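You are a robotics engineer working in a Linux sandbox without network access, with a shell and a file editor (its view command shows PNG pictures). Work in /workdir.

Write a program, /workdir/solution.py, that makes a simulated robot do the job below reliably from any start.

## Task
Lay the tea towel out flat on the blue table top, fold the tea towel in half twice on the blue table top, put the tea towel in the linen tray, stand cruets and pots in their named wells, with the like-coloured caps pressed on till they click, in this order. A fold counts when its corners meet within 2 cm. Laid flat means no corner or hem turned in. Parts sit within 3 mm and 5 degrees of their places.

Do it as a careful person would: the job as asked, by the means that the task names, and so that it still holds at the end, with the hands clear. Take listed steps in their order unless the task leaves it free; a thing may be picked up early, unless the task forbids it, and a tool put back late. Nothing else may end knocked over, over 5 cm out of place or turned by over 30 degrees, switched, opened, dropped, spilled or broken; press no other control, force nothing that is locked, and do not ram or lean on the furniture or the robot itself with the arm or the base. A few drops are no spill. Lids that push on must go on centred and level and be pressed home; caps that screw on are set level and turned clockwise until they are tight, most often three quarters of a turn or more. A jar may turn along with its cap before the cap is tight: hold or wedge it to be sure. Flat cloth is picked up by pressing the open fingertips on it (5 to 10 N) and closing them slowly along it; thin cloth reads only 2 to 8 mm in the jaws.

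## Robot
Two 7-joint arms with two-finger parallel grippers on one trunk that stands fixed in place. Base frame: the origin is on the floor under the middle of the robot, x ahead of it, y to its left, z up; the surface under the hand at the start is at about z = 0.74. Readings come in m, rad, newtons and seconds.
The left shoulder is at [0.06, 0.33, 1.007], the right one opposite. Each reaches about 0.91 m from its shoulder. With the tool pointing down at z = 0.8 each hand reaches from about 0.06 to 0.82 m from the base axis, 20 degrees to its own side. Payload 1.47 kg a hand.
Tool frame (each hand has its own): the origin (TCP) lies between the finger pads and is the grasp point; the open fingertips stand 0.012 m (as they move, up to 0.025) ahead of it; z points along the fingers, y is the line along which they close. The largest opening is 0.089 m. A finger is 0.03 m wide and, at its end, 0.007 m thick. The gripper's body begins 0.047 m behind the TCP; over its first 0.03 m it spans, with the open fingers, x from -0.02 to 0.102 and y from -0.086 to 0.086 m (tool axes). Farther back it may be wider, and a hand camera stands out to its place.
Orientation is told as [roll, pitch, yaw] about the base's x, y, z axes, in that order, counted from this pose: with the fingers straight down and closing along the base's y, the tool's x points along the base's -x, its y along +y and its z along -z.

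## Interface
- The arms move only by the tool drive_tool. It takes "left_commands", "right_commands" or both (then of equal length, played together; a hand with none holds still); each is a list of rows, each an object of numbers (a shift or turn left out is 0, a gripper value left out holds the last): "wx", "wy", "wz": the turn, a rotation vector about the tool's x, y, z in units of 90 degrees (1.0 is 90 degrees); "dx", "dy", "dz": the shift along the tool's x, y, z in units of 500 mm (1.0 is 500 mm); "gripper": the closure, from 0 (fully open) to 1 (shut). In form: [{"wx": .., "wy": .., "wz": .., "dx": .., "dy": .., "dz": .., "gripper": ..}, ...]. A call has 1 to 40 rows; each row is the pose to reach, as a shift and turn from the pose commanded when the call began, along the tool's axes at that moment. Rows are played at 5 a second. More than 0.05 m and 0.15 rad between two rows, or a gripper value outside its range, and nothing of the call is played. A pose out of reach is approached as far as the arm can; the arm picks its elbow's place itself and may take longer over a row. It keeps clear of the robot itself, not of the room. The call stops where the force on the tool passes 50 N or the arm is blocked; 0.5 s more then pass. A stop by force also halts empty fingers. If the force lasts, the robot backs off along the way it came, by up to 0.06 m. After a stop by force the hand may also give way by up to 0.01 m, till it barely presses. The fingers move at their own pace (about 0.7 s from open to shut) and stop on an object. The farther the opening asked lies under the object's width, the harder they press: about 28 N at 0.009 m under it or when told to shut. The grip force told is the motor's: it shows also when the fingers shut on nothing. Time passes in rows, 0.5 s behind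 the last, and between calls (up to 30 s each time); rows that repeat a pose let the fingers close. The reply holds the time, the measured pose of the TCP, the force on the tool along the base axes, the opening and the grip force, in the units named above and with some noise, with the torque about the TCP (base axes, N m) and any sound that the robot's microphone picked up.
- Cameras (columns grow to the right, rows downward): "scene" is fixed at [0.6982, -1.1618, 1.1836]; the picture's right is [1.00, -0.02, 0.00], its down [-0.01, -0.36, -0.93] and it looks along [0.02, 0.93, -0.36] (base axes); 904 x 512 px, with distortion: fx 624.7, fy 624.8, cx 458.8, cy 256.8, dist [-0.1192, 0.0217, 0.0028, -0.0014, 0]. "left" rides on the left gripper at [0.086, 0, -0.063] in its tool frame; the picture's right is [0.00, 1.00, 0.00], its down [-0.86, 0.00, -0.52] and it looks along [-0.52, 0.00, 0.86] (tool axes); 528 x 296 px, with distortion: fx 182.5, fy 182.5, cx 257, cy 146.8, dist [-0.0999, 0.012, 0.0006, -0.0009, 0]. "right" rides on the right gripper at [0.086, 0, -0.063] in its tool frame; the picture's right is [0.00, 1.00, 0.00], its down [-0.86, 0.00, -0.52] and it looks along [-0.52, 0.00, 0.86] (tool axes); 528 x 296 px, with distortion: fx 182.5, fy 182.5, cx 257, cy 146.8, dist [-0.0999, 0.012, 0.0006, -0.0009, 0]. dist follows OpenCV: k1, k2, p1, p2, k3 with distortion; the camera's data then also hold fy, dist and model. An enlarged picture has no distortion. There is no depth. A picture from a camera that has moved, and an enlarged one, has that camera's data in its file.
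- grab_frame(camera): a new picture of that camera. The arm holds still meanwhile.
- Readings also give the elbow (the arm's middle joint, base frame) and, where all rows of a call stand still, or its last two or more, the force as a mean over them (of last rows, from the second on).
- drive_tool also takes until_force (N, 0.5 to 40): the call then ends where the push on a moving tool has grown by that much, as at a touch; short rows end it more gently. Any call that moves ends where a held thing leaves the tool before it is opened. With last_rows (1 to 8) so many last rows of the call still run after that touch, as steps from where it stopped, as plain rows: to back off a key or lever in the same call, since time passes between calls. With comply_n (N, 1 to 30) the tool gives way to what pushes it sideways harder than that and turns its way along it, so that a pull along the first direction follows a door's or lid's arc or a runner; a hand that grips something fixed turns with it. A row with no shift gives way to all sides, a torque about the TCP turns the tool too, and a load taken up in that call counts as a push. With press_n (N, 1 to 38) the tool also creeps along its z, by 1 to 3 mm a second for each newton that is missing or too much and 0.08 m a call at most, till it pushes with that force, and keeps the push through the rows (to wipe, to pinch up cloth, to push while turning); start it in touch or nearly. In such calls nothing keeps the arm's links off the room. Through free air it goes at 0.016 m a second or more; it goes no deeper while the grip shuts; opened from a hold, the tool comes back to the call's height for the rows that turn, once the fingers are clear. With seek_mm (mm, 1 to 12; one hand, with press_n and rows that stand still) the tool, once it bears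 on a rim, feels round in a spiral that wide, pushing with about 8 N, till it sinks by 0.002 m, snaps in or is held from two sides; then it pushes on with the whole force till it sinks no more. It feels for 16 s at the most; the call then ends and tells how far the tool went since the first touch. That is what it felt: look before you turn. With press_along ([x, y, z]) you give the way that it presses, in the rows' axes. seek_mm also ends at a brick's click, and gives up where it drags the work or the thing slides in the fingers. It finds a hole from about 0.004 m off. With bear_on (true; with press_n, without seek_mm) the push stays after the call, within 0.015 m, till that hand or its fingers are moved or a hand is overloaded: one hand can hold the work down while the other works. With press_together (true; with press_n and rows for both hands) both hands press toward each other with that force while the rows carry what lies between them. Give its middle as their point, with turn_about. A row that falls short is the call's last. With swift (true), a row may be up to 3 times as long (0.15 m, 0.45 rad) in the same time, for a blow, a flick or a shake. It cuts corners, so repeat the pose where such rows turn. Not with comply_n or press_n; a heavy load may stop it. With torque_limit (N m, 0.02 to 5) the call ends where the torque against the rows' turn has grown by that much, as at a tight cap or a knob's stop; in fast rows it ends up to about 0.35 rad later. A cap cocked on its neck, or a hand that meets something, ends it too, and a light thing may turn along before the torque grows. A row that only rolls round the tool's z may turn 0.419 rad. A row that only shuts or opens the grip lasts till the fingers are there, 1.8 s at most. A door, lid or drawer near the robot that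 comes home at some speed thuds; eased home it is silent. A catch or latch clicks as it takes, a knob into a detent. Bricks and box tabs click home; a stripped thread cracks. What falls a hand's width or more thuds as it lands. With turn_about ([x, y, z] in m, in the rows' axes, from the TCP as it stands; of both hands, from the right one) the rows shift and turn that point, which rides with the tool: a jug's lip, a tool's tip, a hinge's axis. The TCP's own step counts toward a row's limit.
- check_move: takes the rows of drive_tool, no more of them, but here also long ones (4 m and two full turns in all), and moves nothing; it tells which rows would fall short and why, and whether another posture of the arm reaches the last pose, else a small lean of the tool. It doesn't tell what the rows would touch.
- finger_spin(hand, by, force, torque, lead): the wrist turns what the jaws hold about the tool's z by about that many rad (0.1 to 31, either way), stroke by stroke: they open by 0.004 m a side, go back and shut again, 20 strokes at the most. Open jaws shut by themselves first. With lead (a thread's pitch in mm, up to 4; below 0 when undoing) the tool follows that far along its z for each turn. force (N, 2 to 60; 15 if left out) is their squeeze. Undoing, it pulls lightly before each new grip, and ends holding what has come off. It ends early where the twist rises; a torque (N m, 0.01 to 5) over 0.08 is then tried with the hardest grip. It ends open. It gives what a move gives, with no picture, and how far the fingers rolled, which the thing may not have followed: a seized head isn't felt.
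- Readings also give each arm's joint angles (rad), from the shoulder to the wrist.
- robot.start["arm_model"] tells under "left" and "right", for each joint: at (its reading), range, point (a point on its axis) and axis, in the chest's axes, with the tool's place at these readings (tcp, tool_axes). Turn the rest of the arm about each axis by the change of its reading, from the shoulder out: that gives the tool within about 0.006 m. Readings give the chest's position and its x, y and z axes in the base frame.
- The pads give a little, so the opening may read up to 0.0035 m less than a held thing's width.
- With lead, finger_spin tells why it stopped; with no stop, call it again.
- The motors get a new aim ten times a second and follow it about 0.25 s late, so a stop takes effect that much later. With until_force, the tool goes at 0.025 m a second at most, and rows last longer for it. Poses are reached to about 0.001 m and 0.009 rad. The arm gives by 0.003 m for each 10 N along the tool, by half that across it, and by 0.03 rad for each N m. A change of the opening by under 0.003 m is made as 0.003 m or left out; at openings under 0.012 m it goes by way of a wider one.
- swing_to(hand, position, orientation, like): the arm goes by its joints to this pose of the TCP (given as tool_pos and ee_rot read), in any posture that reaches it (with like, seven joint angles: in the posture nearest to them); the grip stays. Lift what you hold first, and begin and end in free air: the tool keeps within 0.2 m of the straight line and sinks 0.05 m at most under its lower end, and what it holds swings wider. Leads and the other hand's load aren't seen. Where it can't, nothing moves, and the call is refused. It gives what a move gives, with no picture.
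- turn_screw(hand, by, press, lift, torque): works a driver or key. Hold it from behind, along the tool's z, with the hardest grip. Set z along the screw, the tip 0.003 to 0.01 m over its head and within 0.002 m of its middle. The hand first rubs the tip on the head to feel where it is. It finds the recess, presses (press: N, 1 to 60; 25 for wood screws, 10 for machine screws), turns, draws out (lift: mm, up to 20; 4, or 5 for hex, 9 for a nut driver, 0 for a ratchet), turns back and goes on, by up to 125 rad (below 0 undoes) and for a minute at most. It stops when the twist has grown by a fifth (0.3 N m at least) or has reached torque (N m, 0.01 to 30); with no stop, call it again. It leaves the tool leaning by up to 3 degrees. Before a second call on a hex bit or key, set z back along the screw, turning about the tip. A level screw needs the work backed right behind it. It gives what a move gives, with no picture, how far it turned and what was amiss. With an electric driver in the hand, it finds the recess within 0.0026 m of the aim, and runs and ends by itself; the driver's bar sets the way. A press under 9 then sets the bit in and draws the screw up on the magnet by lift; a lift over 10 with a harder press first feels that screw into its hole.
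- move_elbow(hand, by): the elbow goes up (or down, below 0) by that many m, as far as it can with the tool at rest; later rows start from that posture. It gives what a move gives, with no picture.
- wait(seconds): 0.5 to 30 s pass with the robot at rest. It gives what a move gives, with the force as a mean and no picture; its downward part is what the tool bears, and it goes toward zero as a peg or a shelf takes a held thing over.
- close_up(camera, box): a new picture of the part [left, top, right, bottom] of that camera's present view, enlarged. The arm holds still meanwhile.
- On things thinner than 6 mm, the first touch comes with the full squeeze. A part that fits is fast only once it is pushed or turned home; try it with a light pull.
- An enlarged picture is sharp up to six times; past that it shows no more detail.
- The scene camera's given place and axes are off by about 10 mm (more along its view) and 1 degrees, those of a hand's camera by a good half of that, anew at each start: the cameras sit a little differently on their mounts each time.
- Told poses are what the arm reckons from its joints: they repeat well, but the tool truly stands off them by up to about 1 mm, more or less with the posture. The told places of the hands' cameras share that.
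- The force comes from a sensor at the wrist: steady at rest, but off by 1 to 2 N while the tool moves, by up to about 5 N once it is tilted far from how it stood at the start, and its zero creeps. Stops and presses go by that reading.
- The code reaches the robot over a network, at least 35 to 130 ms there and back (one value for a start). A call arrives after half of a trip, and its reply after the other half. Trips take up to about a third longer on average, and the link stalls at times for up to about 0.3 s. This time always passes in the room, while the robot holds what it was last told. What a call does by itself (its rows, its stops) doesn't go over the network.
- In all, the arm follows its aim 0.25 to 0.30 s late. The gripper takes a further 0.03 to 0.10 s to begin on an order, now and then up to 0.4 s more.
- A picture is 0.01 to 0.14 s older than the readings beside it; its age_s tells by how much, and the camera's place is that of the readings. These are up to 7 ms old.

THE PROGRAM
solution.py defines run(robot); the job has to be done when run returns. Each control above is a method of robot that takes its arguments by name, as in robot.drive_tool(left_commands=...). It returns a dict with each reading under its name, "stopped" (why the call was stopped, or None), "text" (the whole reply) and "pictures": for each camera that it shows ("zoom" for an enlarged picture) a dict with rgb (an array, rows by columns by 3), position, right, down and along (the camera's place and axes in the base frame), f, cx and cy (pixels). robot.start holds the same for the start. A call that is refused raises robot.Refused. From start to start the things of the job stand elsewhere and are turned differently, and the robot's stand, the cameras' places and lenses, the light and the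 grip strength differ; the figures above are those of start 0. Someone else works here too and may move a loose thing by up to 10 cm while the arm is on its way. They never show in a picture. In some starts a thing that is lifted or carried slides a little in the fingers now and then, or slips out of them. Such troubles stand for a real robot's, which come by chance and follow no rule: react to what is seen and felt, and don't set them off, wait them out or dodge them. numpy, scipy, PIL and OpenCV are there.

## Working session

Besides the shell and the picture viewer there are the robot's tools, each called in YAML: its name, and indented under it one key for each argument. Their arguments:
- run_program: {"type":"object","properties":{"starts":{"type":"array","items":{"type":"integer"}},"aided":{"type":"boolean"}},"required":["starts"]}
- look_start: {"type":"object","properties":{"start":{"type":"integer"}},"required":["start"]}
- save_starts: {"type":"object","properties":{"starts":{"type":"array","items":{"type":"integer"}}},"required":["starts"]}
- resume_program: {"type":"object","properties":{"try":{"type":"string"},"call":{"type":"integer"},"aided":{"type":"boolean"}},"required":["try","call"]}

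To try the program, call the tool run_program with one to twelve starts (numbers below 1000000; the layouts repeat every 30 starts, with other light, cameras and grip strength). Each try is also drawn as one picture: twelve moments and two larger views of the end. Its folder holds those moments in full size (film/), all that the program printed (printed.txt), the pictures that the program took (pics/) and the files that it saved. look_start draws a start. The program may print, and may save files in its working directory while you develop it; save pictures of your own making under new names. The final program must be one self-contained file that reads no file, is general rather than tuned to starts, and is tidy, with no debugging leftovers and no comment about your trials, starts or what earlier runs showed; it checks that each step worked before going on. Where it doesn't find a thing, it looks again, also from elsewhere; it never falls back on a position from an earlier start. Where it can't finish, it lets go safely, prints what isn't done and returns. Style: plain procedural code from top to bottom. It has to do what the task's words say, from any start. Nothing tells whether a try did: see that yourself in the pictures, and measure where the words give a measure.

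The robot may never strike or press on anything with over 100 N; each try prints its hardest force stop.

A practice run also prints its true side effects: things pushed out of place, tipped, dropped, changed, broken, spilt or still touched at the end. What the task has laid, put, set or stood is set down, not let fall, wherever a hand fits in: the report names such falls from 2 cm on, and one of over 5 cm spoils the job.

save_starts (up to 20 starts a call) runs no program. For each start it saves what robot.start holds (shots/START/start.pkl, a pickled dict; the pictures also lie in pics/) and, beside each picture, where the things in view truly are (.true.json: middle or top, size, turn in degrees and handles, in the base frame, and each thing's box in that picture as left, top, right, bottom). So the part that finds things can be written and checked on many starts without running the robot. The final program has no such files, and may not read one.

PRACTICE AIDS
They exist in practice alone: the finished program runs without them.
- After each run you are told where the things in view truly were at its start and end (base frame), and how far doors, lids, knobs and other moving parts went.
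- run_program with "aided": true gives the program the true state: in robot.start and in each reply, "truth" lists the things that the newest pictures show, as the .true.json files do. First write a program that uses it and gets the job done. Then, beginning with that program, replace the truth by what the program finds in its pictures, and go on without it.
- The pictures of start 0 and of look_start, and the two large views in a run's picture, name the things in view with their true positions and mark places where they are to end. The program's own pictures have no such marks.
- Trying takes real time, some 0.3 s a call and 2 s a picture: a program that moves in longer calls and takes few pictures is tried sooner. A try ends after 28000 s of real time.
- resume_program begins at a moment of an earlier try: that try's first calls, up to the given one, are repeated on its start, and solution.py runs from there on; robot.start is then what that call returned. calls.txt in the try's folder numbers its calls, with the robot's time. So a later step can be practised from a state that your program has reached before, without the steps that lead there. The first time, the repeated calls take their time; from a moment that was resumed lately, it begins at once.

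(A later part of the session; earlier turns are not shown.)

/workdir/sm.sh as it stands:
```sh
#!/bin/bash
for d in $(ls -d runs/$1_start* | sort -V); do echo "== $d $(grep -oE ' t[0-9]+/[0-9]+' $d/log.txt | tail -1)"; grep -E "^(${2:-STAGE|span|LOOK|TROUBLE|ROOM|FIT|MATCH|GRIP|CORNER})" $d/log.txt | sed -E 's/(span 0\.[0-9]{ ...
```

run_program:
  starts: [7,12,13,14,15,16,17,18,19,20,26,29]
  aided: true

```text
start 7: the program ran to its end; ended at 609 s after 335 calls; force stops 0; side effects: none; picture: runs/056_start7/film.png
truly, at the start (base frame, m): tea towel middle [0.634, 0.037, 0.758], its own corners [[0.765, 0.062, 0.741], [0.675, 0.086, 0.741], [0.514, -0.063, 0.777], [0.531, -0.071, 0.758]], 22% lying open; blue table top top [0.78, 0.05, 0.74], turned 90.0 degrees; linen tray top [0.695, 0.412, 0.745], turned -174.0 degrees; wooden cruet stand middle [0.734, -0.323, 0.752], turned -91.0 degrees; oil cruet middle [0.601, -0.362, 0.791], turned 176.0 degrees; vinegar cruet middle [0.496, -0.307, 0.791], turned 77.0 degrees; salt pot middle [0.538, -0.413, 0.77], turned -29.0 degrees; pepper pot middle [0.613, -0.167, 0.77], turned -3.0 degrees; green cruet cap middle [0.635, -0.446, 0.75], turned 177.0 degrees; purple cruet cap middle [0.73, -0.172, 0.75], turned 51.0 degrees; red thumb nut middle [0.57, -0.59, 0.748], turned 90.0 degrees; red thumb nut middle [0.66, -0.59, 0.748], turned 90.0 degrees; silver trough middle [0.55, -0.653, 0.748], turned -90.0 degrees
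truly, at the end (base frame, m): tea towel middle [0.847, 0.017, 0.763], its own corners [[0.826, 0.05, 0.742], [0.821, 0.055, 0.741], [0.842, 0.074, 0.748], [0.74, 0.004, 0.742]], 16% lying open; blue table top top [0.78, 0.05, 0.74], turned 90.0 degrees; linen tray top [0.695, 0.412, 0.745], turned -174.0 degrees; wooden cruet stand middle [0.734, -0.323, 0.752], turned -91.0 degrees; oil cruet middle [0.601, -0.362, 0.791], turned 176.0 degrees; vinegar cruet middle [0.487, -0.326, 0.791], turned 77.0 degrees; salt pot middle [0.538, -0.413, 0.77], turned -29.0 degrees; pepper pot middle [0.569, -0.273, 0.758], turned -8.0 degrees; green cruet cap middle [0.635, -0.446, 0.75], turned 177.0 degrees; purple cruet cap middle [0.476, -0.225, 0.75], turned 6.0 degrees; red thumb nut middle [0.57, -0.59, 0.748], turned 90.0 degrees; silver trough middle [0.55, -0.653, 0.748], turned -90.0 degrees

start 12: the program ran to its end; ended at 930 s after 471 calls; force stops 0; side effects: none; picture: runs/056_start12/film.png
truly, at the start (base frame, m): tea towel middle [0.556, -0.058, 0.759], its own corners [[0.676, -0.079, 0.741], [0.598, -0.031, 0.741], [0.411, -0.123, 0.741], [0.451, -0.112, 0.741]], 19% lying open; blue table top top [0.68, -0.05, 0.74], turned 90.0 degrees; linen tray top [0.623, 0.226, 0.745], turned -155.0 degrees; wooden cruet stand middle [0.82, -0.466, 0.752], turned -88.0 degrees; oil cruet middle [0.548, -0.543, 0.791], turned 26.0 degrees; vinegar cruet middle [0.568, -0.238, 0.791], turned 173.0 degrees; salt pot middle [0.417, -0.557, 0.77], turned -13.0 degrees; pepper pot middle [0.376, -0.345, 0.77], turned -36.0 degrees; green cruet cap middle [0.637, -0.319, 0.75], turned 86.0 degrees; purple cruet cap middle [0.435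, -0.344, 0.75], turned 64.0 degrees; linen tray middle [0.623, 0.226, 0.765], turned -155.0 degrees
truly, at the end (base frame, m): tea towel middle [0.534, -0.084, 0.745], its own corners [[0.611, -0.203, 0.76], [0.603, -0.211, 0.741], [0.608, -0.206, 0.741], [0.427, -0.064, 0.741]], 28% lying open; blue table top top [0.68, -0.05, 0.74], turned 90.0 degrees; wooden cruet stand middle [0.82, -0.466, 0.752], turned -88.0 degrees; oil cruet middle [0.548, -0.543, 0.791], turned 26.0 degrees; vinegar cruet middle [0.647, -0.494, 0.791], turned 143.0 degrees; salt pot middle [0.417, -0.557, 0.77], turned -13.0 degrees; pepper pot middle [0.378, -0.424, 0.77], turned -51.0 degrees; green cruet cap middle [0.636, -0.395, 0.75], turned 56.0 degrees; purple cruet cap middle [0.476, -0.394, 0.75], turned 50.0 degrees; red thumb nut middle [0.47, -0.69, 0.748], turned 90.0 degrees; linen tray middle [0.623, 0.226, 0.765], turned -155.0 degrees; silver trough middle [0.45, -0.753, 0.748], turned -90.0 degrees; red thumb nut middle [0.56, -0.69, 0.748], turned 90.0 degrees

start 13: the program ran to its end; ended at 656 s after 341 calls; force stops 0; side effects: none; picture: runs/056_start13/film.png
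truly, at the start (base frame, m): tea towel middle [0.635, 0.026, 0.761], its own corners [[0.75, 0.005, 0.742], [0.688, 0.066, 0.741], [0.501, -0.044, 0.741], [0.584, 0.036, 0.759]], 19% lying open; blue table top top [0.73, 0.0, 0.74], turned 90.0 degrees; linen tray top [0.596, 0.387, 0.745], turned 179.0 degrees; wooden cruet stand middle [0.724, -0.312, 0.752], turned -105.0 degrees; oil cruet middle [0.588, -0.358, 0.791], turned 4.0 degrees; vinegar cruet middle [0.674, -0.149, 0.791], turned 178.0 degrees; salt pot middle [0.528, -0.361, 0.77], turned -103.0 degrees; pepper pot middle [0.445, -0.184, 0.77], turned 138.0 degrees; green cruet cap middle [0.587, -0.493, 0.75], turned 47.0 degrees; purple cruet cap middle [0.432, -0.495, 0.75], turned 85.0 degrees; linen tray middle [0.596, 0.387, 0.765], turned 179.0 degrees
truly, at the end (base frame, m): tea towel middle [0.587, 0.391, 0.749], its own corners [[0.467, 0.316, 0.75], [0.468, 0.324, 0.747], [0.468, 0.326, 0.746], [0.469, 0.339, 0.757]], 26% lying open; blue table top top [0.73, 0.0, 0.74], turned 90.0 degrees; linen tray top [0.596, 0.387, 0.745], turned 179.0 degrees; wooden cruet stand middle [0.725, -0.312, 0.752], turned -105.0 degrees; oil cruet middle [0.772, -0.29, 0.798], turned 4.0 degrees; vinegar cruet middle [0.754, -0.353, 0.798], turned -163.0 degrees; salt pot middle [0.704, -0.271, 0.777], turned -102.0 degrees; pepper pot middle [0.687, -0.335, 0.777], turned 154.0 degrees; green cruet cap middle [0.772, -0.29, 0.847], turned 63.0 degrees; purple cruet cap middle [0.754, -0.353, 0.847], turned 106.0 degrees; linen tray middle [0.596, 0.387, 0.765], turned 179.0 degrees; red thumb nut middle [0.52, -0.64, 0.748], turned 90.0 degrees; silver trough middle [0.5, -0.703, 0.748], turned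 -90.0 degrees

start 14: the program ran to its end; ended at 755 s after 387 calls; force stops 0; side effects: none; picture: runs/056_start14/film.png
truly, at the start (base frame, m): tea towel middle [0.496, 0.125, 0.758], its own corners [[0.633, 0.071, 0.743], [0.566, 0.152, 0.741], [0.355, 0.06, 0.741], [0.44, 0.146, 0.767]], 23% lying open; blue table top top [0.68, 0.1, 0.74], turned 90.0 degrees; linen tray top [0.657, 0.488, 0.745], turned -178.0 degrees; wooden cruet stand middle [0.667, -0.278, 0.752], turned -86.0 degrees; oil cruet middle [0.455, -0.315, 0.791], turned -127.0 degrees; vinegar cruet middle [0.732, -0.023, 0.791], turned 17.0 degrees; salt pot middle [0.52, -0.219, 0.77], turned -129.0 degrees; pepper pot middle [0.562, -0.091, 0.77], turned -162.0 degrees; green cruet cap middle [0.544, -0.336, 0.75], turned -81.0 degrees; purple cruet cap middle [0.463, -0.173, 0.75], turned 14.0 degrees
truly, at the end (base frame, m): tea towel middle [0.643, 0.493, 0.75], its own corners [[0.53, 0.418, 0.746], [0.53, 0.414, 0.748], [0.527, 0.428, 0.751], [0.527, 0.449, 0.746]], 26% lying open; blue table top top [0.68, 0.1, 0.74], turned 90.0 degrees; linen tray top [0.657, 0.488, 0.745], turned -178.0 degrees; wooden cruet stand middle [0.666, -0.276, 0.752], turned -87.0 degrees; oil cruet middle [0.704, -0.24, 0.798], turned -112.0 degrees; vinegar cruet middle [0.707, -0.306, 0.798], turned -58.0 degrees; salt pot middle [0.634, -0.245, 0.777], turned -128.0 degrees; pepper pot middle [0.637, -0.31, 0.777], turned 169.0 degrees; green cruet cap middle [0.704, -0.24, 0.847], turned -60.0 degrees; purple cruet cap middle [0.707, -0.306, 0.847], turned -2.0 degrees; red thumb nut middle [0.47, -0.54, 0.748], turned 90.0 degrees; silver trough middle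 [0.45, -0.603, 0.748], turned -90.0 degrees; silver trough middle [0.45, -0.669, 0.748], turned -90.0 degrees; red thumb nut middle [0.56, -0.54, 0.748], turned 90.0 degrees; silver trough middle [0.45, -0.735, 0.748], turned -90.0 degrees

start 15: the program ran to its end; ended at 689 s after 352 calls; force stops 0; side effects: none; picture: runs/056_start15/film.png
truly, at the start (base frame, m): tea towel middle [0.495, -0.044, 0.761], its own corners [[0.617, -0.013, 0.742], [0.529, 0.01, 0.741], [0.383, -0.165, 0.742], [0.424, -0.115, 0.751]], 19% lying open; blue table top top [0.68, -0.05, 0.74], turned 90.0 degrees; linen tray top [0.565, 0.278, 0.745], turned -155.0 degrees; wooden cruet stand middle [0.694, -0.486, 0.752], turned -59.0 degrees; oil cruet middle [0.403, -0.569, 0.791], turned -19.0 degrees; vinegar cruet middle [0.482, -0.41, 0.791], turned -45.0 degrees; salt pot middle [0.525, -0.312, 0.77], turned -107.0 degrees; pepper pot middle [0.37, -0.253, 0.77], turned 48.0 degrees; green cruet cap middle [0.537, -0.216, 0.75], turned -70.0 degrees; purple cruet cap middle [0.383, -0.476, 0.75], turned -70.0 degrees; silver trough middle [0.45, -0.753, 0.748], turned -90.0 degrees; red thumb nut middle [0.47, -0.69, 0.748], turned 90.0 degrees; linen tray middle [0.565, 0.278, 0.765], turned -155.0 degrees; silver trough middle [0.45, -0.819, 0.748], turned -90.0 degrees; silver trough middle [0.45, -0.885, 0.748], turned -90.0 degrees; red thumb nut middle [0.56, -0.69, 0.748], turned 90.0 degrees
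truly, at the end (base frame, m): tea towel middle [0.732, -0.119, 0.761], its own corners [[0.679, -0.092, 0.785], [0.769, -0.022, 0.741], [0.755, -0.045, 0.747], [0.649, -0.157, 0.756]], 15% lying open; wooden cruet stand middle [0.694, -0.486, 0.752], turned -59.0 degrees; oil cruet middle [0.403, -0.569, 0.791], turned -19.0 degrees; vinegar cruet middle [0.484, -0.467, 0.791], turned -46.0 degrees; salt pot middle [0.551, -0.385, 0.77], turned -124.0 degrees; pepper pot middle [0.424, -0.387, 0.77], turned 18.0 degrees; green cruet cap middle [0.633, -0.358, 0.75], turned -84.0 degrees; purple cruet cap middle [0.383, -0.476, 0.75], turned -70.0 degrees; linen tray middle [0.565, 0.278, 0.765], turned -155.0 degrees; red thumb nut middle [0.47, -0.69, 0.748], turned 90.0 degrees; silver trough middle [0.45, -0.753, 0.748], turned -90.0 degrees; red thumb nut middle [0.56, -0.69, 0.748], turned 90.0 degrees

start 16: the program ran to its end; ended at 804 s after 415 calls; force stops 0; side effects: none; picture: runs/056_start16/film.png
truly, at the start (base frame, m): tea towel middle [0.57, 0.013, 0.76], its own corners [[0.689, 0.004, 0.741], [0.622, 0.057, 0.741], [0.445, -0.065, 0.744], [0.46, -0.066, 0.742]], 21% lying open; blue table top top [0.68, 0.0, 0.74], turned 90.0 degrees; linen tray top [0.656, 0.33, 0.745], turned -159.0 degrees; wooden cruet stand middle [0.816, -0.368, 0.752], turned -149.0 degrees; oil cruet middle [0.592, -0.351, 0.791], turned 107.0 degrees; vinegar cruet middle [0.418, -0.508, 0.791], turned -172.0 degrees; salt pot middle [0.486, -0.464, 0.77], turned 125.0 degrees; pepper pot middle [0.499, -0.293, 0.77], turned -108.0 degrees; green cruet cap middle [0.602, -0.123, 0.75], turned -125.0 degrees; purple cruet cap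 middle [0.478, -0.161, 0.75], turned -100.0 degrees
truly, at the end (base frame, m): tea towel middle [0.646, 0.332, 0.749], its own corners [[0.558, 0.226, 0.759], [0.563, 0.226, 0.746], [0.566, 0.22, 0.747], [0.565, 0.222, 0.758]], 27% lying open; blue table top top [0.68, 0.0, 0.74], turned 90.0 degrees; linen tray top [0.656, 0.33, 0.745], turned -159.0 degrees; wooden cruet stand middle [0.817, -0.368, 0.752], turned -149.0 degrees; oil cruet middle [0.866, -0.385, 0.798], turned 106.0 degrees; vinegar cruet middle [0.81, -0.419, 0.798], turned -141.0 degrees; salt pot middle [0.831, -0.325, 0.777], turned 125.0 degrees; pepper pot middle [0.775, -0.359, 0.777], turned -176.0 degrees; green cruet cap middle [0.866, -0.385, 0.847], turned -126.0 degrees; purple cruet cap middle [0.81, -0.419, 0.847], turned -76.0 degrees; red thumb nut middle [0.47, -0.64, 0.748], turned 90.0 degrees; silver trough middle [0.45, -0.703, 0.748], turned -90.0 degrees; red thumb nut middle [0.56, -0.64, 0.748], turned 90.0 degrees; linen tray middle [0.656, 0.33, 0.765], turned -159.0 degrees

start 17: the program ran to its end; ended at 773 s after 386 calls; force stops 0; side effects: none; picture: runs/056_start17/film.png
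truly, at the start (base frame, m): tea towel middle [0.548, -0.056, 0.76], its own corners [[0.67, -0.038, 0.741], [0.579, -0.011, 0.741], [0.434, -0.143, 0.761], [0.506, -0.021, 0.784]], 21% lying open; blue table top top [0.73, -0.05, 0.74], turned 90.0 degrees; linen tray top [0.632, 0.266, 0.745], turned -178.0 degrees; wooden cruet stand middle [0.85, -0.378, 0.752], turned -165.0 degrees; oil cruet middle [0.67, -0.311, 0.791], turned 57.0 degrees; vinegar cruet middle [0.588, -0.254, 0.791], turned -55.0 degrees; salt pot middle [0.545, -0.418, 0.77], turned -154.0 degrees; pepper pot middle [0.472, -0.359, 0.77], turned -89.0 degrees; green cruet cap middle [0.654, -0.535, 0.75], turned 45.0 degrees; purple cruet cap middle [0.449, -0.203, 0.75], turned -96.0 degrees
truly, at the end (base frame, m): tea towel middle [0.635, -0.094, 0.758], its own corners [[0.831, -0.04, 0.741], [0.737, -0.094, 0.746], [0.433, -0.147, 0.745], [0.621, -0.096, 0.742]], 23% lying open; blue table top top [0.73, -0.05, 0.74], turned 90.0 degrees; linen tray top [0.632, 0.266, 0.745], turned -178.0 degrees; wooden cruet stand middle [0.85, -0.378, 0.752], turned -165.0 degrees; oil cruet middle [0.67, -0.401, 0.791], turned 56.0 degrees; vinegar cruet middle [0.45, -0.462, 0.791], turned -85.0 degrees; salt pot middle [0.545, -0.418, 0.77], turned -154.0 degrees; pepper pot middle [0.472, -0.359, 0.77], turned -89.0 degrees; green cruet cap middle [0.654, -0.535, 0.75], turned 45.0 degrees; purple cruet cap middle [0.558, -0.3, 0.75], turned -110.0 degrees; linen tray middle [0.632, 0.266, 0.765], turned -178.0 degrees; red thumb nut middle [0.52, -0.69, 0.748], turned 90.0 degrees

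start 18: the program ran to its end; ended at 321 s after 218 calls; force stops 0; side effects: none; picture: runs/056_start18/film.png
truly, at the start (base frame, m): tea towel middle [0.498, -0.032, 0.761], its own corners [[0.629, 0.0, 0.741], [0.53, 0.008, 0.741], [0.385, -0.137, 0.741], [0.459, 0.01, 0.77]], 21% lying open; blue table top top [0.63, -0.05, 0.74], turned 90.0 degrees; linen tray top [0.474, 0.238, 0.745], turned -177.0 degrees; wooden cruet stand middle [0.65, -0.475, 0.752], turned 109.0 degrees; oil cruet middle [0.384, -0.455, 0.791], turned -162.0 degrees; vinegar cruet middle [0.516, -0.239, 0.791], turned 43.0 degrees; salt pot middle [0.337, -0.562, 0.77], turned 152.0 degrees; pepper pot middle [0.408, -0.354, 0.77], turned -80.0 degrees; green cruet cap middle [0.346, -0.201, 0.75], turned -87.0 degrees; purple cruet cap middle [0.432, -0.216, 0.75], turned 47.0 degrees; linen tray middle [0.474, 0.238, 0.765], turned -177.0 degrees; red thumb nut middle [0.51, -0.69, 0.748], turned 90.0 degrees; red thumb nut middle [0.42, -0.69, 0.748], turned 90.0 degrees
truly, at the end (base frame, m): tea towel middle [0.498, -0.032, 0.761], its own corners [[0.629, 0.0, 0.741], [0.53, 0.008, 0.741], [0.385, -0.137, 0.741], [0.459, 0.01, 0.77]], 21% lying open; blue table top top [0.63, -0.05, 0.74], turned 90.0 degrees; linen tray top [0.474, 0.238, 0.745], turned -177.0 degrees; wooden cruet stand middle [0.65, -0.475, 0.752], turned 109.0 degrees; oil cruet middle [0.384, -0.455, 0.791], turned -162.0 degrees; vinegar cruet middle [0.486, -0.471, 0.791], turned 18.0 degrees; salt pot middle [0.337, -0.562, 0.77], turned 152.0 degrees; pepper pot middle [0.446, -0.38, 0.77], turned -97.0 degrees; green cruet cap middle [0.346, -0.201, 0.75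], turned -87.0 degrees; purple cruet cap middle [0.432, -0.216, 0.75], turned 47.0 degrees; linen tray middle [0.474, 0.238, 0.765], turned -177.0 degrees; red thumb nut middle [0.42, -0.69, 0.748], turned 90.0 degrees; red thumb nut middle [0.51, -0.69, 0.748], turned 90.0 degrees; silver trough middle [0.4, -0.753, 0.748], turned -90.0 degrees

start 19: the program ran to its end; ended at 762 s after 405 calls; force stops 0; side effects: none; picture: runs/056_start19/film.png
truly, at the start (base frame, m): tea towel middle [0.576, -0.07, 0.759], its own corners [[0.671, -0.034, 0.741], [0.591, 0.004, 0.741], [0.494, -0.194, 0.765], [0.504, -0.034, 0.761]], 21% lying open; blue table top top [0.63, -0.05, 0.74], turned 90.0 degrees; linen tray top [0.529, 0.239, 0.745], turned 158.0 degrees; wooden cruet stand middle [0.692, -0.399, 0.752], turned -34.0 degrees; oil cruet middle [0.335, -0.339, 0.791], turned -148.0 degrees; vinegar cruet middle [0.535, -0.387, 0.791], turned 46.0 degrees; salt pot middle [0.433, -0.184, 0.77], turned -46.0 degrees; pepper pot middle [0.451, -0.396, 0.77], turned -7.0 degrees; green cruet cap middle [0.393, -0.523, 0.75], turned -48.0 degrees; purple cruet cap middle [0.545, -0.263, 0.75], turned -84.0 degrees; linen tray middle [0.529, 0.239, 0.765], turned 158.0 degrees
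truly, at the end (base frame, m): tea towel middle [0.575, -0.152, 0.742], its own corners [[0.776, 0.035, 0.744], [0.739, -0.21, 0.743], [0.384, -0.354, 0.747], [0.313, -0.048, 0.741]], 93% lying open; blue table top top [0.63, -0.05, 0.74], turned 90.0 degrees; linen tray top [0.529, 0.239, 0.745], turned 158.0 degrees; wooden cruet stand middle [0.692, -0.399, 0.752], turned -34.0 degrees; oil cruet middle [0.336, -0.462, 0.791], turned -178.0 degrees; vinegar cruet middle [0.535, -0.471, 0.791], turned 31.0 degrees; salt pot middle [0.534, -0.371, 0.77], turned -77.0 degrees; pepper pot middle [0.451, -0.396, 0.77], turned -7.0 degrees; green cruet cap middle [0.393, -0.523, 0.75], turned -48.0 degrees; purple cruet cap middle [0.614, -0.53, 0.75], turned -95.0 degrees; linen tray middle [0.529, 0.239, 0.765], turned 158.0 degrees; red thumb nut middle [0.42, -0.69, 0.748], turned 90.0 degrees; red thumb nut middle [0.51, -0.69, 0.748], turned 90.0 degrees; silver trough middle [0.4, -0.753, 0.748], turned -90.0 degrees

start 20: the program ran to its end; ended at 822 s after 406 calls; force stops 0; side effects: none; picture: runs/056_start20/film.png
truly, at the start (base frame, m): tea towel middle [0.481, -0.008, 0.76], its own corners [[0.604, -0.033, 0.741], [0.529, 0.022, 0.741], [0.341, -0.067, 0.768], [0.437, 0.007, 0.774]], 20% lying open; blue table top top [0.58, 0.05, 0.74], turned 90.0 degrees; linen tray top [0.544, 0.336, 0.745], turned 165.0 degrees; wooden cruet stand middle [0.664, -0.324, 0.752], turned -177.0 degrees; oil cruet middle [0.476, -0.439, 0.791], turned -9.0 degrees; vinegar cruet middle [0.396, -0.304, 0.791], turned 22.0 degrees; salt pot middle [0.378, -0.374, 0.77], turned 32.0 degrees; pepper pot middle [0.426, -0.191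, 0.77], turned 157.0 degrees; green cruet cap middle [0.271, -0.314, 0.75], turned -163.0 degrees; purple cruet cap middle [0.419, -0.124, 0.75], turned 74.0 degrees; linen tray middle [0.544, 0.336, 0.765], turned 165.0 degrees
truly, at the end (base frame, m): tea towel middle [0.557, -0.048, 0.759], its own corners [[0.364, -0.147, 0.749], [0.503, -0.061, 0.741], [0.719, -0.003, 0.744], [0.587, 0.01, 0.741]], 28% lying open; blue table top top [0.58, 0.05, 0.74], turned 90.0 degrees; wooden cruet stand middle [0.664, -0.324, 0.752], turned -177.0 degrees; oil cruet middle [0.476, -0.439, 0.791], turned -9.0 degrees; vinegar cruet middle [0.473, -0.352, 0.791], turned 22.0 degrees; salt pot middle [0.378, -0.374, 0.77], turned 32.0 degrees; pepper pot middle [0.403, -0.282, 0.77], turned 158.0 degrees; green cruet cap middle [0.271, -0.314, 0.75], turned -163.0 degrees; purple cruet cap middle [0.497, -0.251, 0.75], turned 69.0 degrees; red thumb nut middle [0.37, -0.59, 0.748], turned 90.0 degrees; red thumb nut middle [0.46, -0.59, 0.748], turned 90.0 degrees; linen tray middle [0.544, 0.336, 0.765], turned 165.0 degrees; silver trough middle [0.35, -0.653, 0.748], turned -90.0 degrees; silver trough middle [0.35, -0.719, 0.748], turned -90.0 degrees; silver trough middle [0.53, -0.653, 0.748], turned -90.0 degrees

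start 26: the program ran to its end; ended at 1066 s after 532 calls; force stops 0; side effects: none; picture: runs/056_start26/film.png
truly, at the start (base frame, m): tea towel middle [0.519, -0.026, 0.761], its own corners [[0.641, 0.004, 0.741], [0.551, 0.04, 0.741], [0.452, -0.136, 0.747], [0.424, -0.086, 0.771]], 22% lying open; blue table top top [0.63, 0.05, 0.74], turned 90.0 degrees; linen tray top [0.535, 0.305, 0.745], turned 165.0 degrees; wooden cruet stand middle [0.534, -0.344, 0.752], turned -2.0 degrees; oil cruet middle [0.499, -0.14, 0.791], turned 92.0 degrees; vinegar cruet middle [0.421, -0.274, 0.791], turned 26.0 degrees; salt pot middle [0.378, -0.358, 0.77], turned 165.0 degrees; pepper pot middle [0.375, -0.207, 0.77], turned 173.0 degrees; green cruet cap middle [0.337, -0.454, 0.75], turned 142.0 degrees; purple cruet cap middle [0.321, -0.371, 0.75], turned -49.0 degrees; linen tray middle [0.535, 0.305, 0.765], turned 165.0 degrees
truly, at the end (base frame, m): tea towel middle [0.533, 0.309, 0.749], its own corners [[0.402, 0.26, 0.756], [0.404, 0.267, 0.751], [0.404, 0.27, 0.749], [0.412, 0.278, 0.774]], 27% lying open; blue table top top [0.63, 0.05, 0.74], turned 90.0 degrees; linen tray top [0.535, 0.305, 0.745], turned 165.0 degrees; wooden cruet stand middle [0.533, -0.336, 0.752], turned -4.0 degrees; oil cruet middle [0.502, -0.294, 0.798], turned 61.0 degrees; vinegar cruet middle [0.567, -0.298, 0.798], turned 10.0 degrees; salt pot middle [0.498, -0.363, 0.777], turned 164.0 degrees; pepper pot middle [0.564, -0.368, 0.777], turned 126.0 degrees; green cruet cap middle [0.502, -0.294, 0.847], turned 167.0 degrees; purple cruet cap middle [0.567, -0.298, 0.847], turned 51.0 degrees; red thumb nut middle [0.42, -0.59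, 0.748], turned 90.0 degrees; linen tray middle [0.535, 0.305, 0.765], turned 165.0 degrees; silver trough middle [0.4, -0.653, 0.748], turned -90.0 degrees; red thumb nut middle [0.51, -0.59, 0.748], turned 90.0 degrees; silver trough middle [0.4, -0.719, 0.748], turned -90.0 degrees; silver trough middle [0.58, -0.653, 0.748], turned -90.0 degrees

start 29: the program ran to its end; ended at 809 s after 410 calls; force stops 0; side effects: none; picture: runs/056_start29/film.png
truly, at the start (base frame, m): tea towel middle [0.499, -0.068, 0.76], its own corners [[0.609, -0.026, 0.741], [0.517, -0.001, 0.741], [0.415, -0.192, 0.765], [0.416, -0.183, 0.749]], 21% lying open; blue table top top [0.68, -0.05, 0.74], turned 90.0 degrees; linen tray top [0.559, 0.203, 0.745], turned -152.0 degrees; wooden cruet stand middle [0.765, -0.285, 0.752], turned 178.0 degrees; oil cruet middle [0.47, -0.18, 0.791], turned 179.0 degrees; vinegar cruet middle [0.453, -0.252, 0.791], turned -74.0 degrees; salt pot middle [0.437, -0.474, 0.77], turned 144.0 degrees; pepper pot middle [0.421, -0.571, 0.77], turned -100.0 degrees; green cruet cap middle [0.604, -0.396, 0.75], turned 166.0 degrees; purple cruet cap middle [0.62, -0.281, 0.75], turned 101.0 degrees; linen tray middle [0.559, 0.203, 0.765], turned -152.0 degrees
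truly, at the end (base frame, m): tea towel middle [0.652, -0.074, 0.755], its own corners [[0.785, -0.058, 0.756], [0.667, -0.136, 0.747], [0.527, -0.206, 0.743], [0.642, -0.073, 0.741]], 25% lying open; blue table top top [0.68, -0.05, 0.74], turned 90.0 degrees; linen tray top [0.562, 0.201, 0.745], turned -152.0 degrees; wooden cruet stand middle [0.765, -0.285, 0.752], turned 178.0 degrees; oil cruet middle [0.693, -0.44, 0.791], turned 149.0 degrees; vinegar cruet middle [0.533, -0.471, 0.791], turned -119.0 degrees; salt pot middle [0.437, -0.474, 0.77], turned 144.0 degrees; pepper pot middle [0.421, -0.571, 0.77], turned -100.0 degrees; green cruet cap middle [0.604, -0.396, 0.75], turned 166.0 degrees; purple cruet cap middle [0.512, -0.351, 0.75], turned 101.0 degrees; linen tray middle [0.562, 0.201, 0.765], turned -152.0 degrees; red thumb nut middle [0.47, -0.69, 0.748], turned 90.0 degrees; silver trough middle [0.45, -0.753, 0.748], turned -90.0 degrees; red thumb nut middle [0.56, -0.69, 0.748], turned 90.0 degrees
```

```bash
cd /workdir; ./sm.sh 056 'STAGE|FIT|MATCH|GRIP|Begin|Trying|Stopped|Not done|The job|OVERHANG' | cut -c1-1900
```

```text
== runs/056_start7  t609/2282
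Trying again: stopped in row 5 (right hand): the held thing left the tool; the commanded pose is now the measured one.;STAGE flatten;FIT [469 308.] [ 7 13 9 16.] [-15 7.];MATCH [[-475,2],[-471,24]] max 568;STAGE fold1;GRIP [0.0024,0.0024];FIT [236 314.] [6 8 3 5.] [-6 4.];MATCH [[1,0],[-1,0]] max 316;STAGE fold2;OVERHANG [0.019 0.023] [0.314 0.236] -0.9940782275339803 -0.00018813565072928673;MATCH [[-1,1],[-8,-1]] max 309;GRIP [0.0024,0.0028];FIT [160 237.] [3 0 6 2.] [-5 7.];MATCH [[-1,0],[18,-4]] max 18;STAGE tray;OVERHANG [0.023 0.025] [0.237 0.16 ] -0.6949570831944575 0.0013985441981430647;MATCH [[-1,-1],[5,18]] max 19;GRIP [0.0032];Beginning the towel again: swing_to was refused (it found no way there; nothing moved).;STAGE flatten;Beginning the towel again: the left hand did not get where it was sent.;STAGE flatten;Beginning the towel again: the hanging towel is not in view.;STAGE flatten;Beginning the towel again: the left hand did not get where it was sent.;STAGE flatten;Beginning the towel again: the right hand did not get where it was sent.;STAGE flatten;Beginning the towel again: the left hand did not get where it was sent.;STAGE flatten;Beginning the towel again: the right hand did not get where it was sent.;STAGE flatten;Beginning the towel again: the left hand did not get where it was sent.;Stopped: the towel could not be folded and put away.;Not done: tea towel,oil cruet,vinegar cruet,salt pot,pepper pot,green cap,purple cap.;MATCH [[86,46],[-21,-19]] max 124;
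== runs/056_start12  t930/3176
Trying again: stopped in row 6 (right hand): the held thing left the tool; the commanded pose is now the measured one.;STAGE flatten;FIT [466 301.] [11 9 22 22.] [-29 1.];MATCH [[473,4],[457,-22]] max 561;Beginning the towel again: the towel does not lie flat.;STAGE flatten;Beginning the towel again: the towel's opposite corners were not found.;STAGE flatten;FIT [466 304.] [13 9 18 13.] [-17 4.];MATCH [[-471,13],[-471,-11]] max 563;STAGE fold1;GRIP [0.0024,0.0024];FIT [235 311.] [7 7 2 5.] [-7 2.];MATCH [[-2,2],[-4,2]] max 315;STAGE fold2;OVERHANG [0.017 0.019] [0.311 0.235] -0.4981889689294179 -0.08542455493381847;MATCH [[-7,-3],[-2,-4]] max 308;GRIP [0.0029,0.0024];FIT [169 236.] [4 5 8 3.] [-5 31.];MATCH [[184,-139],[-5,-5]] max 231;Beginning the towel again: the corners of the second fold do not meet.;Stopped: late.;Not done: tea towel,oil cruet,vinegar cruet,salt pot,pepper pot,green cap,purple cap.;MATCH [[184,-139],[-5,-5]] max 231;
== runs/056_start13  t656/2263
STAGE flatten;FIT [470 305.] [ 7 11 13 13.] [-13 4.];MATCH [[-471,21],[-469,1]] max 567;STAGE fold1;GRIP [0.0024,0.0024];FIT [235 315.] [6 8 3 5.] [-6 3.];MATCH [[-3,9],[-4,9]] max 324;STAGE fold2;OVERHANG [0.018 0.024] [0.315 0.235] -1.3649167262474335 0.0025118465433250073;MATCH [[-10,-5],[-9,-3]] max 318;GRIP [0.0027,0.0027];FIT [160 236.] [3 1 4 2.] [-4 6.];MATCH [[17,-5],[-8,-3]] max 20;STAGE tray;OVERHANG [0.025 0.025] [0.236 0.16 ] 0.06152235904129471 0.0028949873785171667;MATCH [[5,17],[2,-9]] max 20;GRIP [0.0036];FIT [162 238.] [3 4 5 1.] [-6 6.];MATCH [[-2,-23],[0,-2]] max 23;STAGE items;The job is done.;MATCH [[-2,-23],[0,-2]] max 23;
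== runs/056_start14  t754/2313
STAGE flatten;FIT [472 305.] [ 3 11 10 20.] [-16 4.];MATCH [[-471,2],[-472,23]] max 567;STAGE fold1;GRIP [0.0023,0.0023];FIT [236 313.] [3 9 4 4.] [-7 2.];MATCH [[-1,1],[-1,-1]] max 316;STAGE fold2;OVERHANG [-0.002 0.019] [0.313 0.236] -5.040167827142808 0.008940840710169717;MATCH [[1,1],[-4,-1]] max 312;OVERHANG [-0.001 0.02 ] [0.313 0.236] -4.994809724069003 0.010451103305494418;MATCH [[0,1],[-4,-1]] max 310;OVERHANG [0.004 0.021] [0.313 0.236] -4.164625800341497 0.012372058929254776;MATCH [[0,1],[-4,-1]] max 312;OVERHANG [0.016 0.023] [0.313 0.236] -1.6864346492135256 0.01524216540884666;MATCH [[0,2],[-4,-1]] max 311;GRIP [0.0023,0.0023];FIT [162 238.] [3 2 4 0.] [-3 6.];MATCH [[0,1],[17,1]] max 17;STAGE tray;OVERHANG [0.021 0.022] [0.238 0.162] -0.4228480660663327 0.0018259505042419553;MATCH [[0,-1],[0,16]] max 16;GRIP [0.0029];FIT [158 243.] [3 5 4 1.] [-5 5.];MATCH [[3,-31],[3,-14]] max 35;STAGE items;Trying again: the salt pot is not in the fingers.;The job is done.;MATCH [[3,-31],[3,-14]] max 35;
== runs/056_start15  t689/2450
Trying again: stopped in row 5 (right hand): the held thing left the tool; the commanded pose is now the measured one.;STAGE flatten;FIT [471 305.] [ 9 5 17 8.] [-15 3.];MATCH [[471,2],[470,-11]] max 568;STAGE fold1;GRIP [0.0024,0.0024];FIT [236 310.] [5 6 6 4.] [-7 3.];MATCH [[3,-3],[3,-2]] max 319;STAGE fold2;OVERHANG [0.018 0.028] [0.31 0.236] -2.3908238268809043 -0.03701376638872645;MATCH [[3,2],[1,4]] max 308;OVERHANG [0.019 0.025] [0.31 0.236] -1.5870050240731306 -0.03663548035165496;MATCH [[3,2],[1,3]] max 312;GRIP [0.0027,0.0];Beginning the towel again: the right hand has lost the towel.;STAGE flatten;Beginning the towel again: the left hand did not get where it was sent.;STAGE flatten;Beginning the towel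 again: the hanging towel is not in view.;STAGE flatten;Beginning the towel again: the left hand did not get where it was sent.;STAGE flatten;Beginning the towel again: the hanging towel is not in view.;STAGE flatten;Beginning the towel again: the left hand did not get where it was sent.;STAGE flatten;Beginning the towel again: the hanging towel is not in view.;STAGE flatten;Beginning the towel again: the left hand did not get where it was sent.;Stopped: the towel could not be folded and put away.;Not done: tea towel,oil cruet,vinegar cruet,salt pot,pepper pot,green cap,purple cap.;MATCH [[30,65],[14,23]] max 181;
== runs/056_start16  t804/2212
Trying again: the purple cap is not in the fingers.;STAGE flatten;FIT [472 306.] [12 5 16 8.] [-22 5.];MATCH [[470,7],[473,23]] max 570;STAGE fold1;GRIP [0.0024,0.0024];FIT [236 316.] [7 6 3 2.] [-5 3.];MATCH [[0,12],[0,5]] max 323;STAGE fold2;OVERHANG [0.016 0.021] [0.316 0.236] -1.0747668126652157 -0.00042676804099983125;MATCH [[-8,-1],[-4,1]] max 317;GRIP [0.0031,0.0041];FIT [163 238.] [0 1 4 4.] [-5 5.];MATCH [[-5,1],[-6,0]] max 18;STAGE tray;OVERHANG [0.024 0.023] [0.238 0.163] 0.33406960126829494 0.002052365122358159;MATCH [[0,-5],[0,-6]] max 18;GRIP [0.0031];FIT [163 242.] [2 4 1 1.] [-3 5.];MATCH [[-7,4],[-3,6]] max 10;STAGE items;The job is done.;MATCH [[-7,4],[-3,6]] max 10;
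== runs/056_start17  t772/2913
STAGE flatten;FIT [466 303.] [ 9 8 21 12.] [-20 3.];MATCH [[472,9],[474,-10]] max 568;STAGE fold1;GRIP [0.0029,0.0024];FIT [235 312.] [5 5 8 4.] [-7 2.];MATCH [[2,1],[3,0]] max 318;STAGE fold2;OVERHANG [0.021 0.027] [0.312 0.235] -1.5613917968504059 -0.0010254630065161087;MATCH [[-1,1],[5,4]] max 311;OVERHANG [0.021 0.023] [0.312 0.235] -0.607928094057469 -0.00030901914331182183;MATCH [[-1,1],[2,4]] max 317;GRIP [0.0031,0.0103];FIT [188 238.] [ 6 3 6 10.] [-8 67.];MATCH [[0,1],[-242,121]] max 271;Beginning the towel again: the corners of the second fold do not meet.;STAGE flatten;Beginning the towel again: the right hand has lost the towel.;STAGE flatten;Beginning the towel again: the towel's next corner does not lie free.;Stopped: late.;Not done: tea towel,oil cruet,vinegar cruet,salt pot,pepper pot,green cap,purple cap.;MATCH [[210,56],[304,53]] max 412;
== runs/056_start18  t321/590
Trying again: the fingers met something on their way round the pepper pot.;Trying again: the salt pot has moved.;Trying again: the salt pot has moved.;Trying again: the salt pot has moved.;Trying again: the salt pot has moved.;Trying again: the salt pot has moved.;Trying again: the salt pot has moved.;Trying again: the salt pot has moved.;Trying again: the salt pot has moved.;Trying again: the salt pot has moved.;Trying again: the salt pot has moved.;Trying again: the salt pot has moved.;Trying again: the salt pot has moved.;Trying again: the salt pot has moved.;Trying again: the salt pot has moved.;Trying again: the salt pot has moved.;Trying again: the salt pot has moved.;Stopped: the salt pot could not be put in its place.;Not done: tea towel,oil cruet,vinegar cruet,salt pot,pepper pot,green cap,purple cap.;MATCH [[170,-10],[145,145]] max 280;
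== runs/056_start19  t762/2750
Trying again: the purple cap is not in the fingers.;STAGE flatten;FIT [476 311.] [ 2 5 5 43.] [-33 12.];MATCH [[-472,-4],[-466,39]] max 568;Beginning the towel again: the towel does not lie flat.;STAGE flatten;Beginning the towel again: the towel's next corner does not lie free.;STAGE flatten;FIT [458 314.] [10 17 51 9.] [-41 9.];MATCH [[468,51],[364,119]] max 552;Beginning the towel again: the towel does not lie flat.;Stopped: late.;Not done: tea towel,oil cruet,vinegar cruet,salt pot,pepper pot,green cap,purple cap.;MATCH [[468,51],[364,119]] max 552;
== runs/056_start20  t822/2967
STAGE flatten;FIT [472 307.] [ 7 8 13 10.] [-10 2.];MATCH [[471,2],[470,-8]] max 564;STAGE fold1;GRIP [0.0023,0.0023];FIT [235 313.] [5 6 6 6.] [-5 3.];MATCH [[1,-4],[0,-1]] max 320;STAGE fold2;OVERHANG [0.019 0.024] [0.313 0.235] -1.0068319054300794 -0.001648881948632764;MATCH [[4,0],[3,-1]] max 316;GRIP [0.0029,0.0109];FIT [207 230.] [ 0 0 20 7.] [-17 63.];MATCH [[4,1],[-261,110]] max 283;Beginning the towel again: the corners of the second fold do not meet.;STAGE flatten;FIT [471 299.] [ 8 7 23 33.] [-37 13.];MATCH [[-469,28],[-468,-22]] max 555;Beginning the towel again: the towel does not lie flat.;STAGE flatten;Beginning the towel again: the towel's next corner does not lie free.;Stopped: late.;Not done: tea towel,oil cruet,vinegar cruet,salt pot,pepper pot,green cap,purple cap.;MATCH [[-223,-157],[-216,-58]] max 383;
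== runs/056_start26  t1066/3188
STAGE flatten;Beginning the towel again: no corner of the towel lies free.;STAGE flatten;Beginning the towel again: no corner of the towel lies free.;STAGE flatten;FIT [471 301.] [ 5 7 21 32.] [-35 10.];MATCH [[471,14],[472,-33]] max 562;Beginning the towel again: the towel does not lie flat.;STAGE flatten;FIT [470 305.] [ 9 7 13 14.] [-14 0.];MATCH [[-471,15],[-472,-5]] max 561;STAGE fold1;GRIP [0.0027,0.0023];FIT [237 313.] [5 5 3 3.] [-6 4.];MATCH [[-2,-1],[-4,4]] max 316;STAGE fold2;OVERHANG [0.014 0.023] [0.313 0.237] -2.269542240008652 -0.004010529741781715;MATCH [[-11,-5],[-5,-2]] max 312;OVERHANG [0.018 0.023] [0.313 0.237] -1.116130679171477 -0.0023094757926263427;MATCH [[-11,-6],[-5,-3]] max 313;GRIP [0.0027,0.0133];FIT [163 237.] [0 3 4 1.] [-3 5.];MATCH [[24,-14],[-4,-3]] max 28;STAGE tray;OVERHANG [0.022 0.022] [0.237 0.163] 0.10665079916570233 0.0023771559286506635;MATCH [[13,23],[3,-4]] max 26;GRIP [0.003];FIT [165 242.] [2 1 0 3.] [-2 6.];MATCH [[-10,-18],[0,-3]] max 21;STAGE items;Trying again: stopped in row 6 (right hand): the held thing left the tool; the commanded pose is now the measured one.;The job is done.;MATCH [[-10,-18],[0,-3]] max 21;
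== runs/056_start29  t809/2981
STAGE flatten;Beginning the towel again: no corner of the towel lies free.;STAGE flatten;Beginning the towel again: stopped in row 5 (left hand): the arm was blocked; the commanded pose is now the measured one.;STAGE flatten;Beginning the towel again: no corner of the towel lies free.;STAGE flatten;Beginning the towel again: the left hand did not get where it was sent.;STAGE flatten;Beginning the towel again: the towel's next corner does not lie free.;Stopped: late.;Not done: tea towel,oil cruet,vinegar cruet,salt pot,pepper pot,green cap,purple cap.;MATCH [[142,-25],[154,29]] max 297;
```

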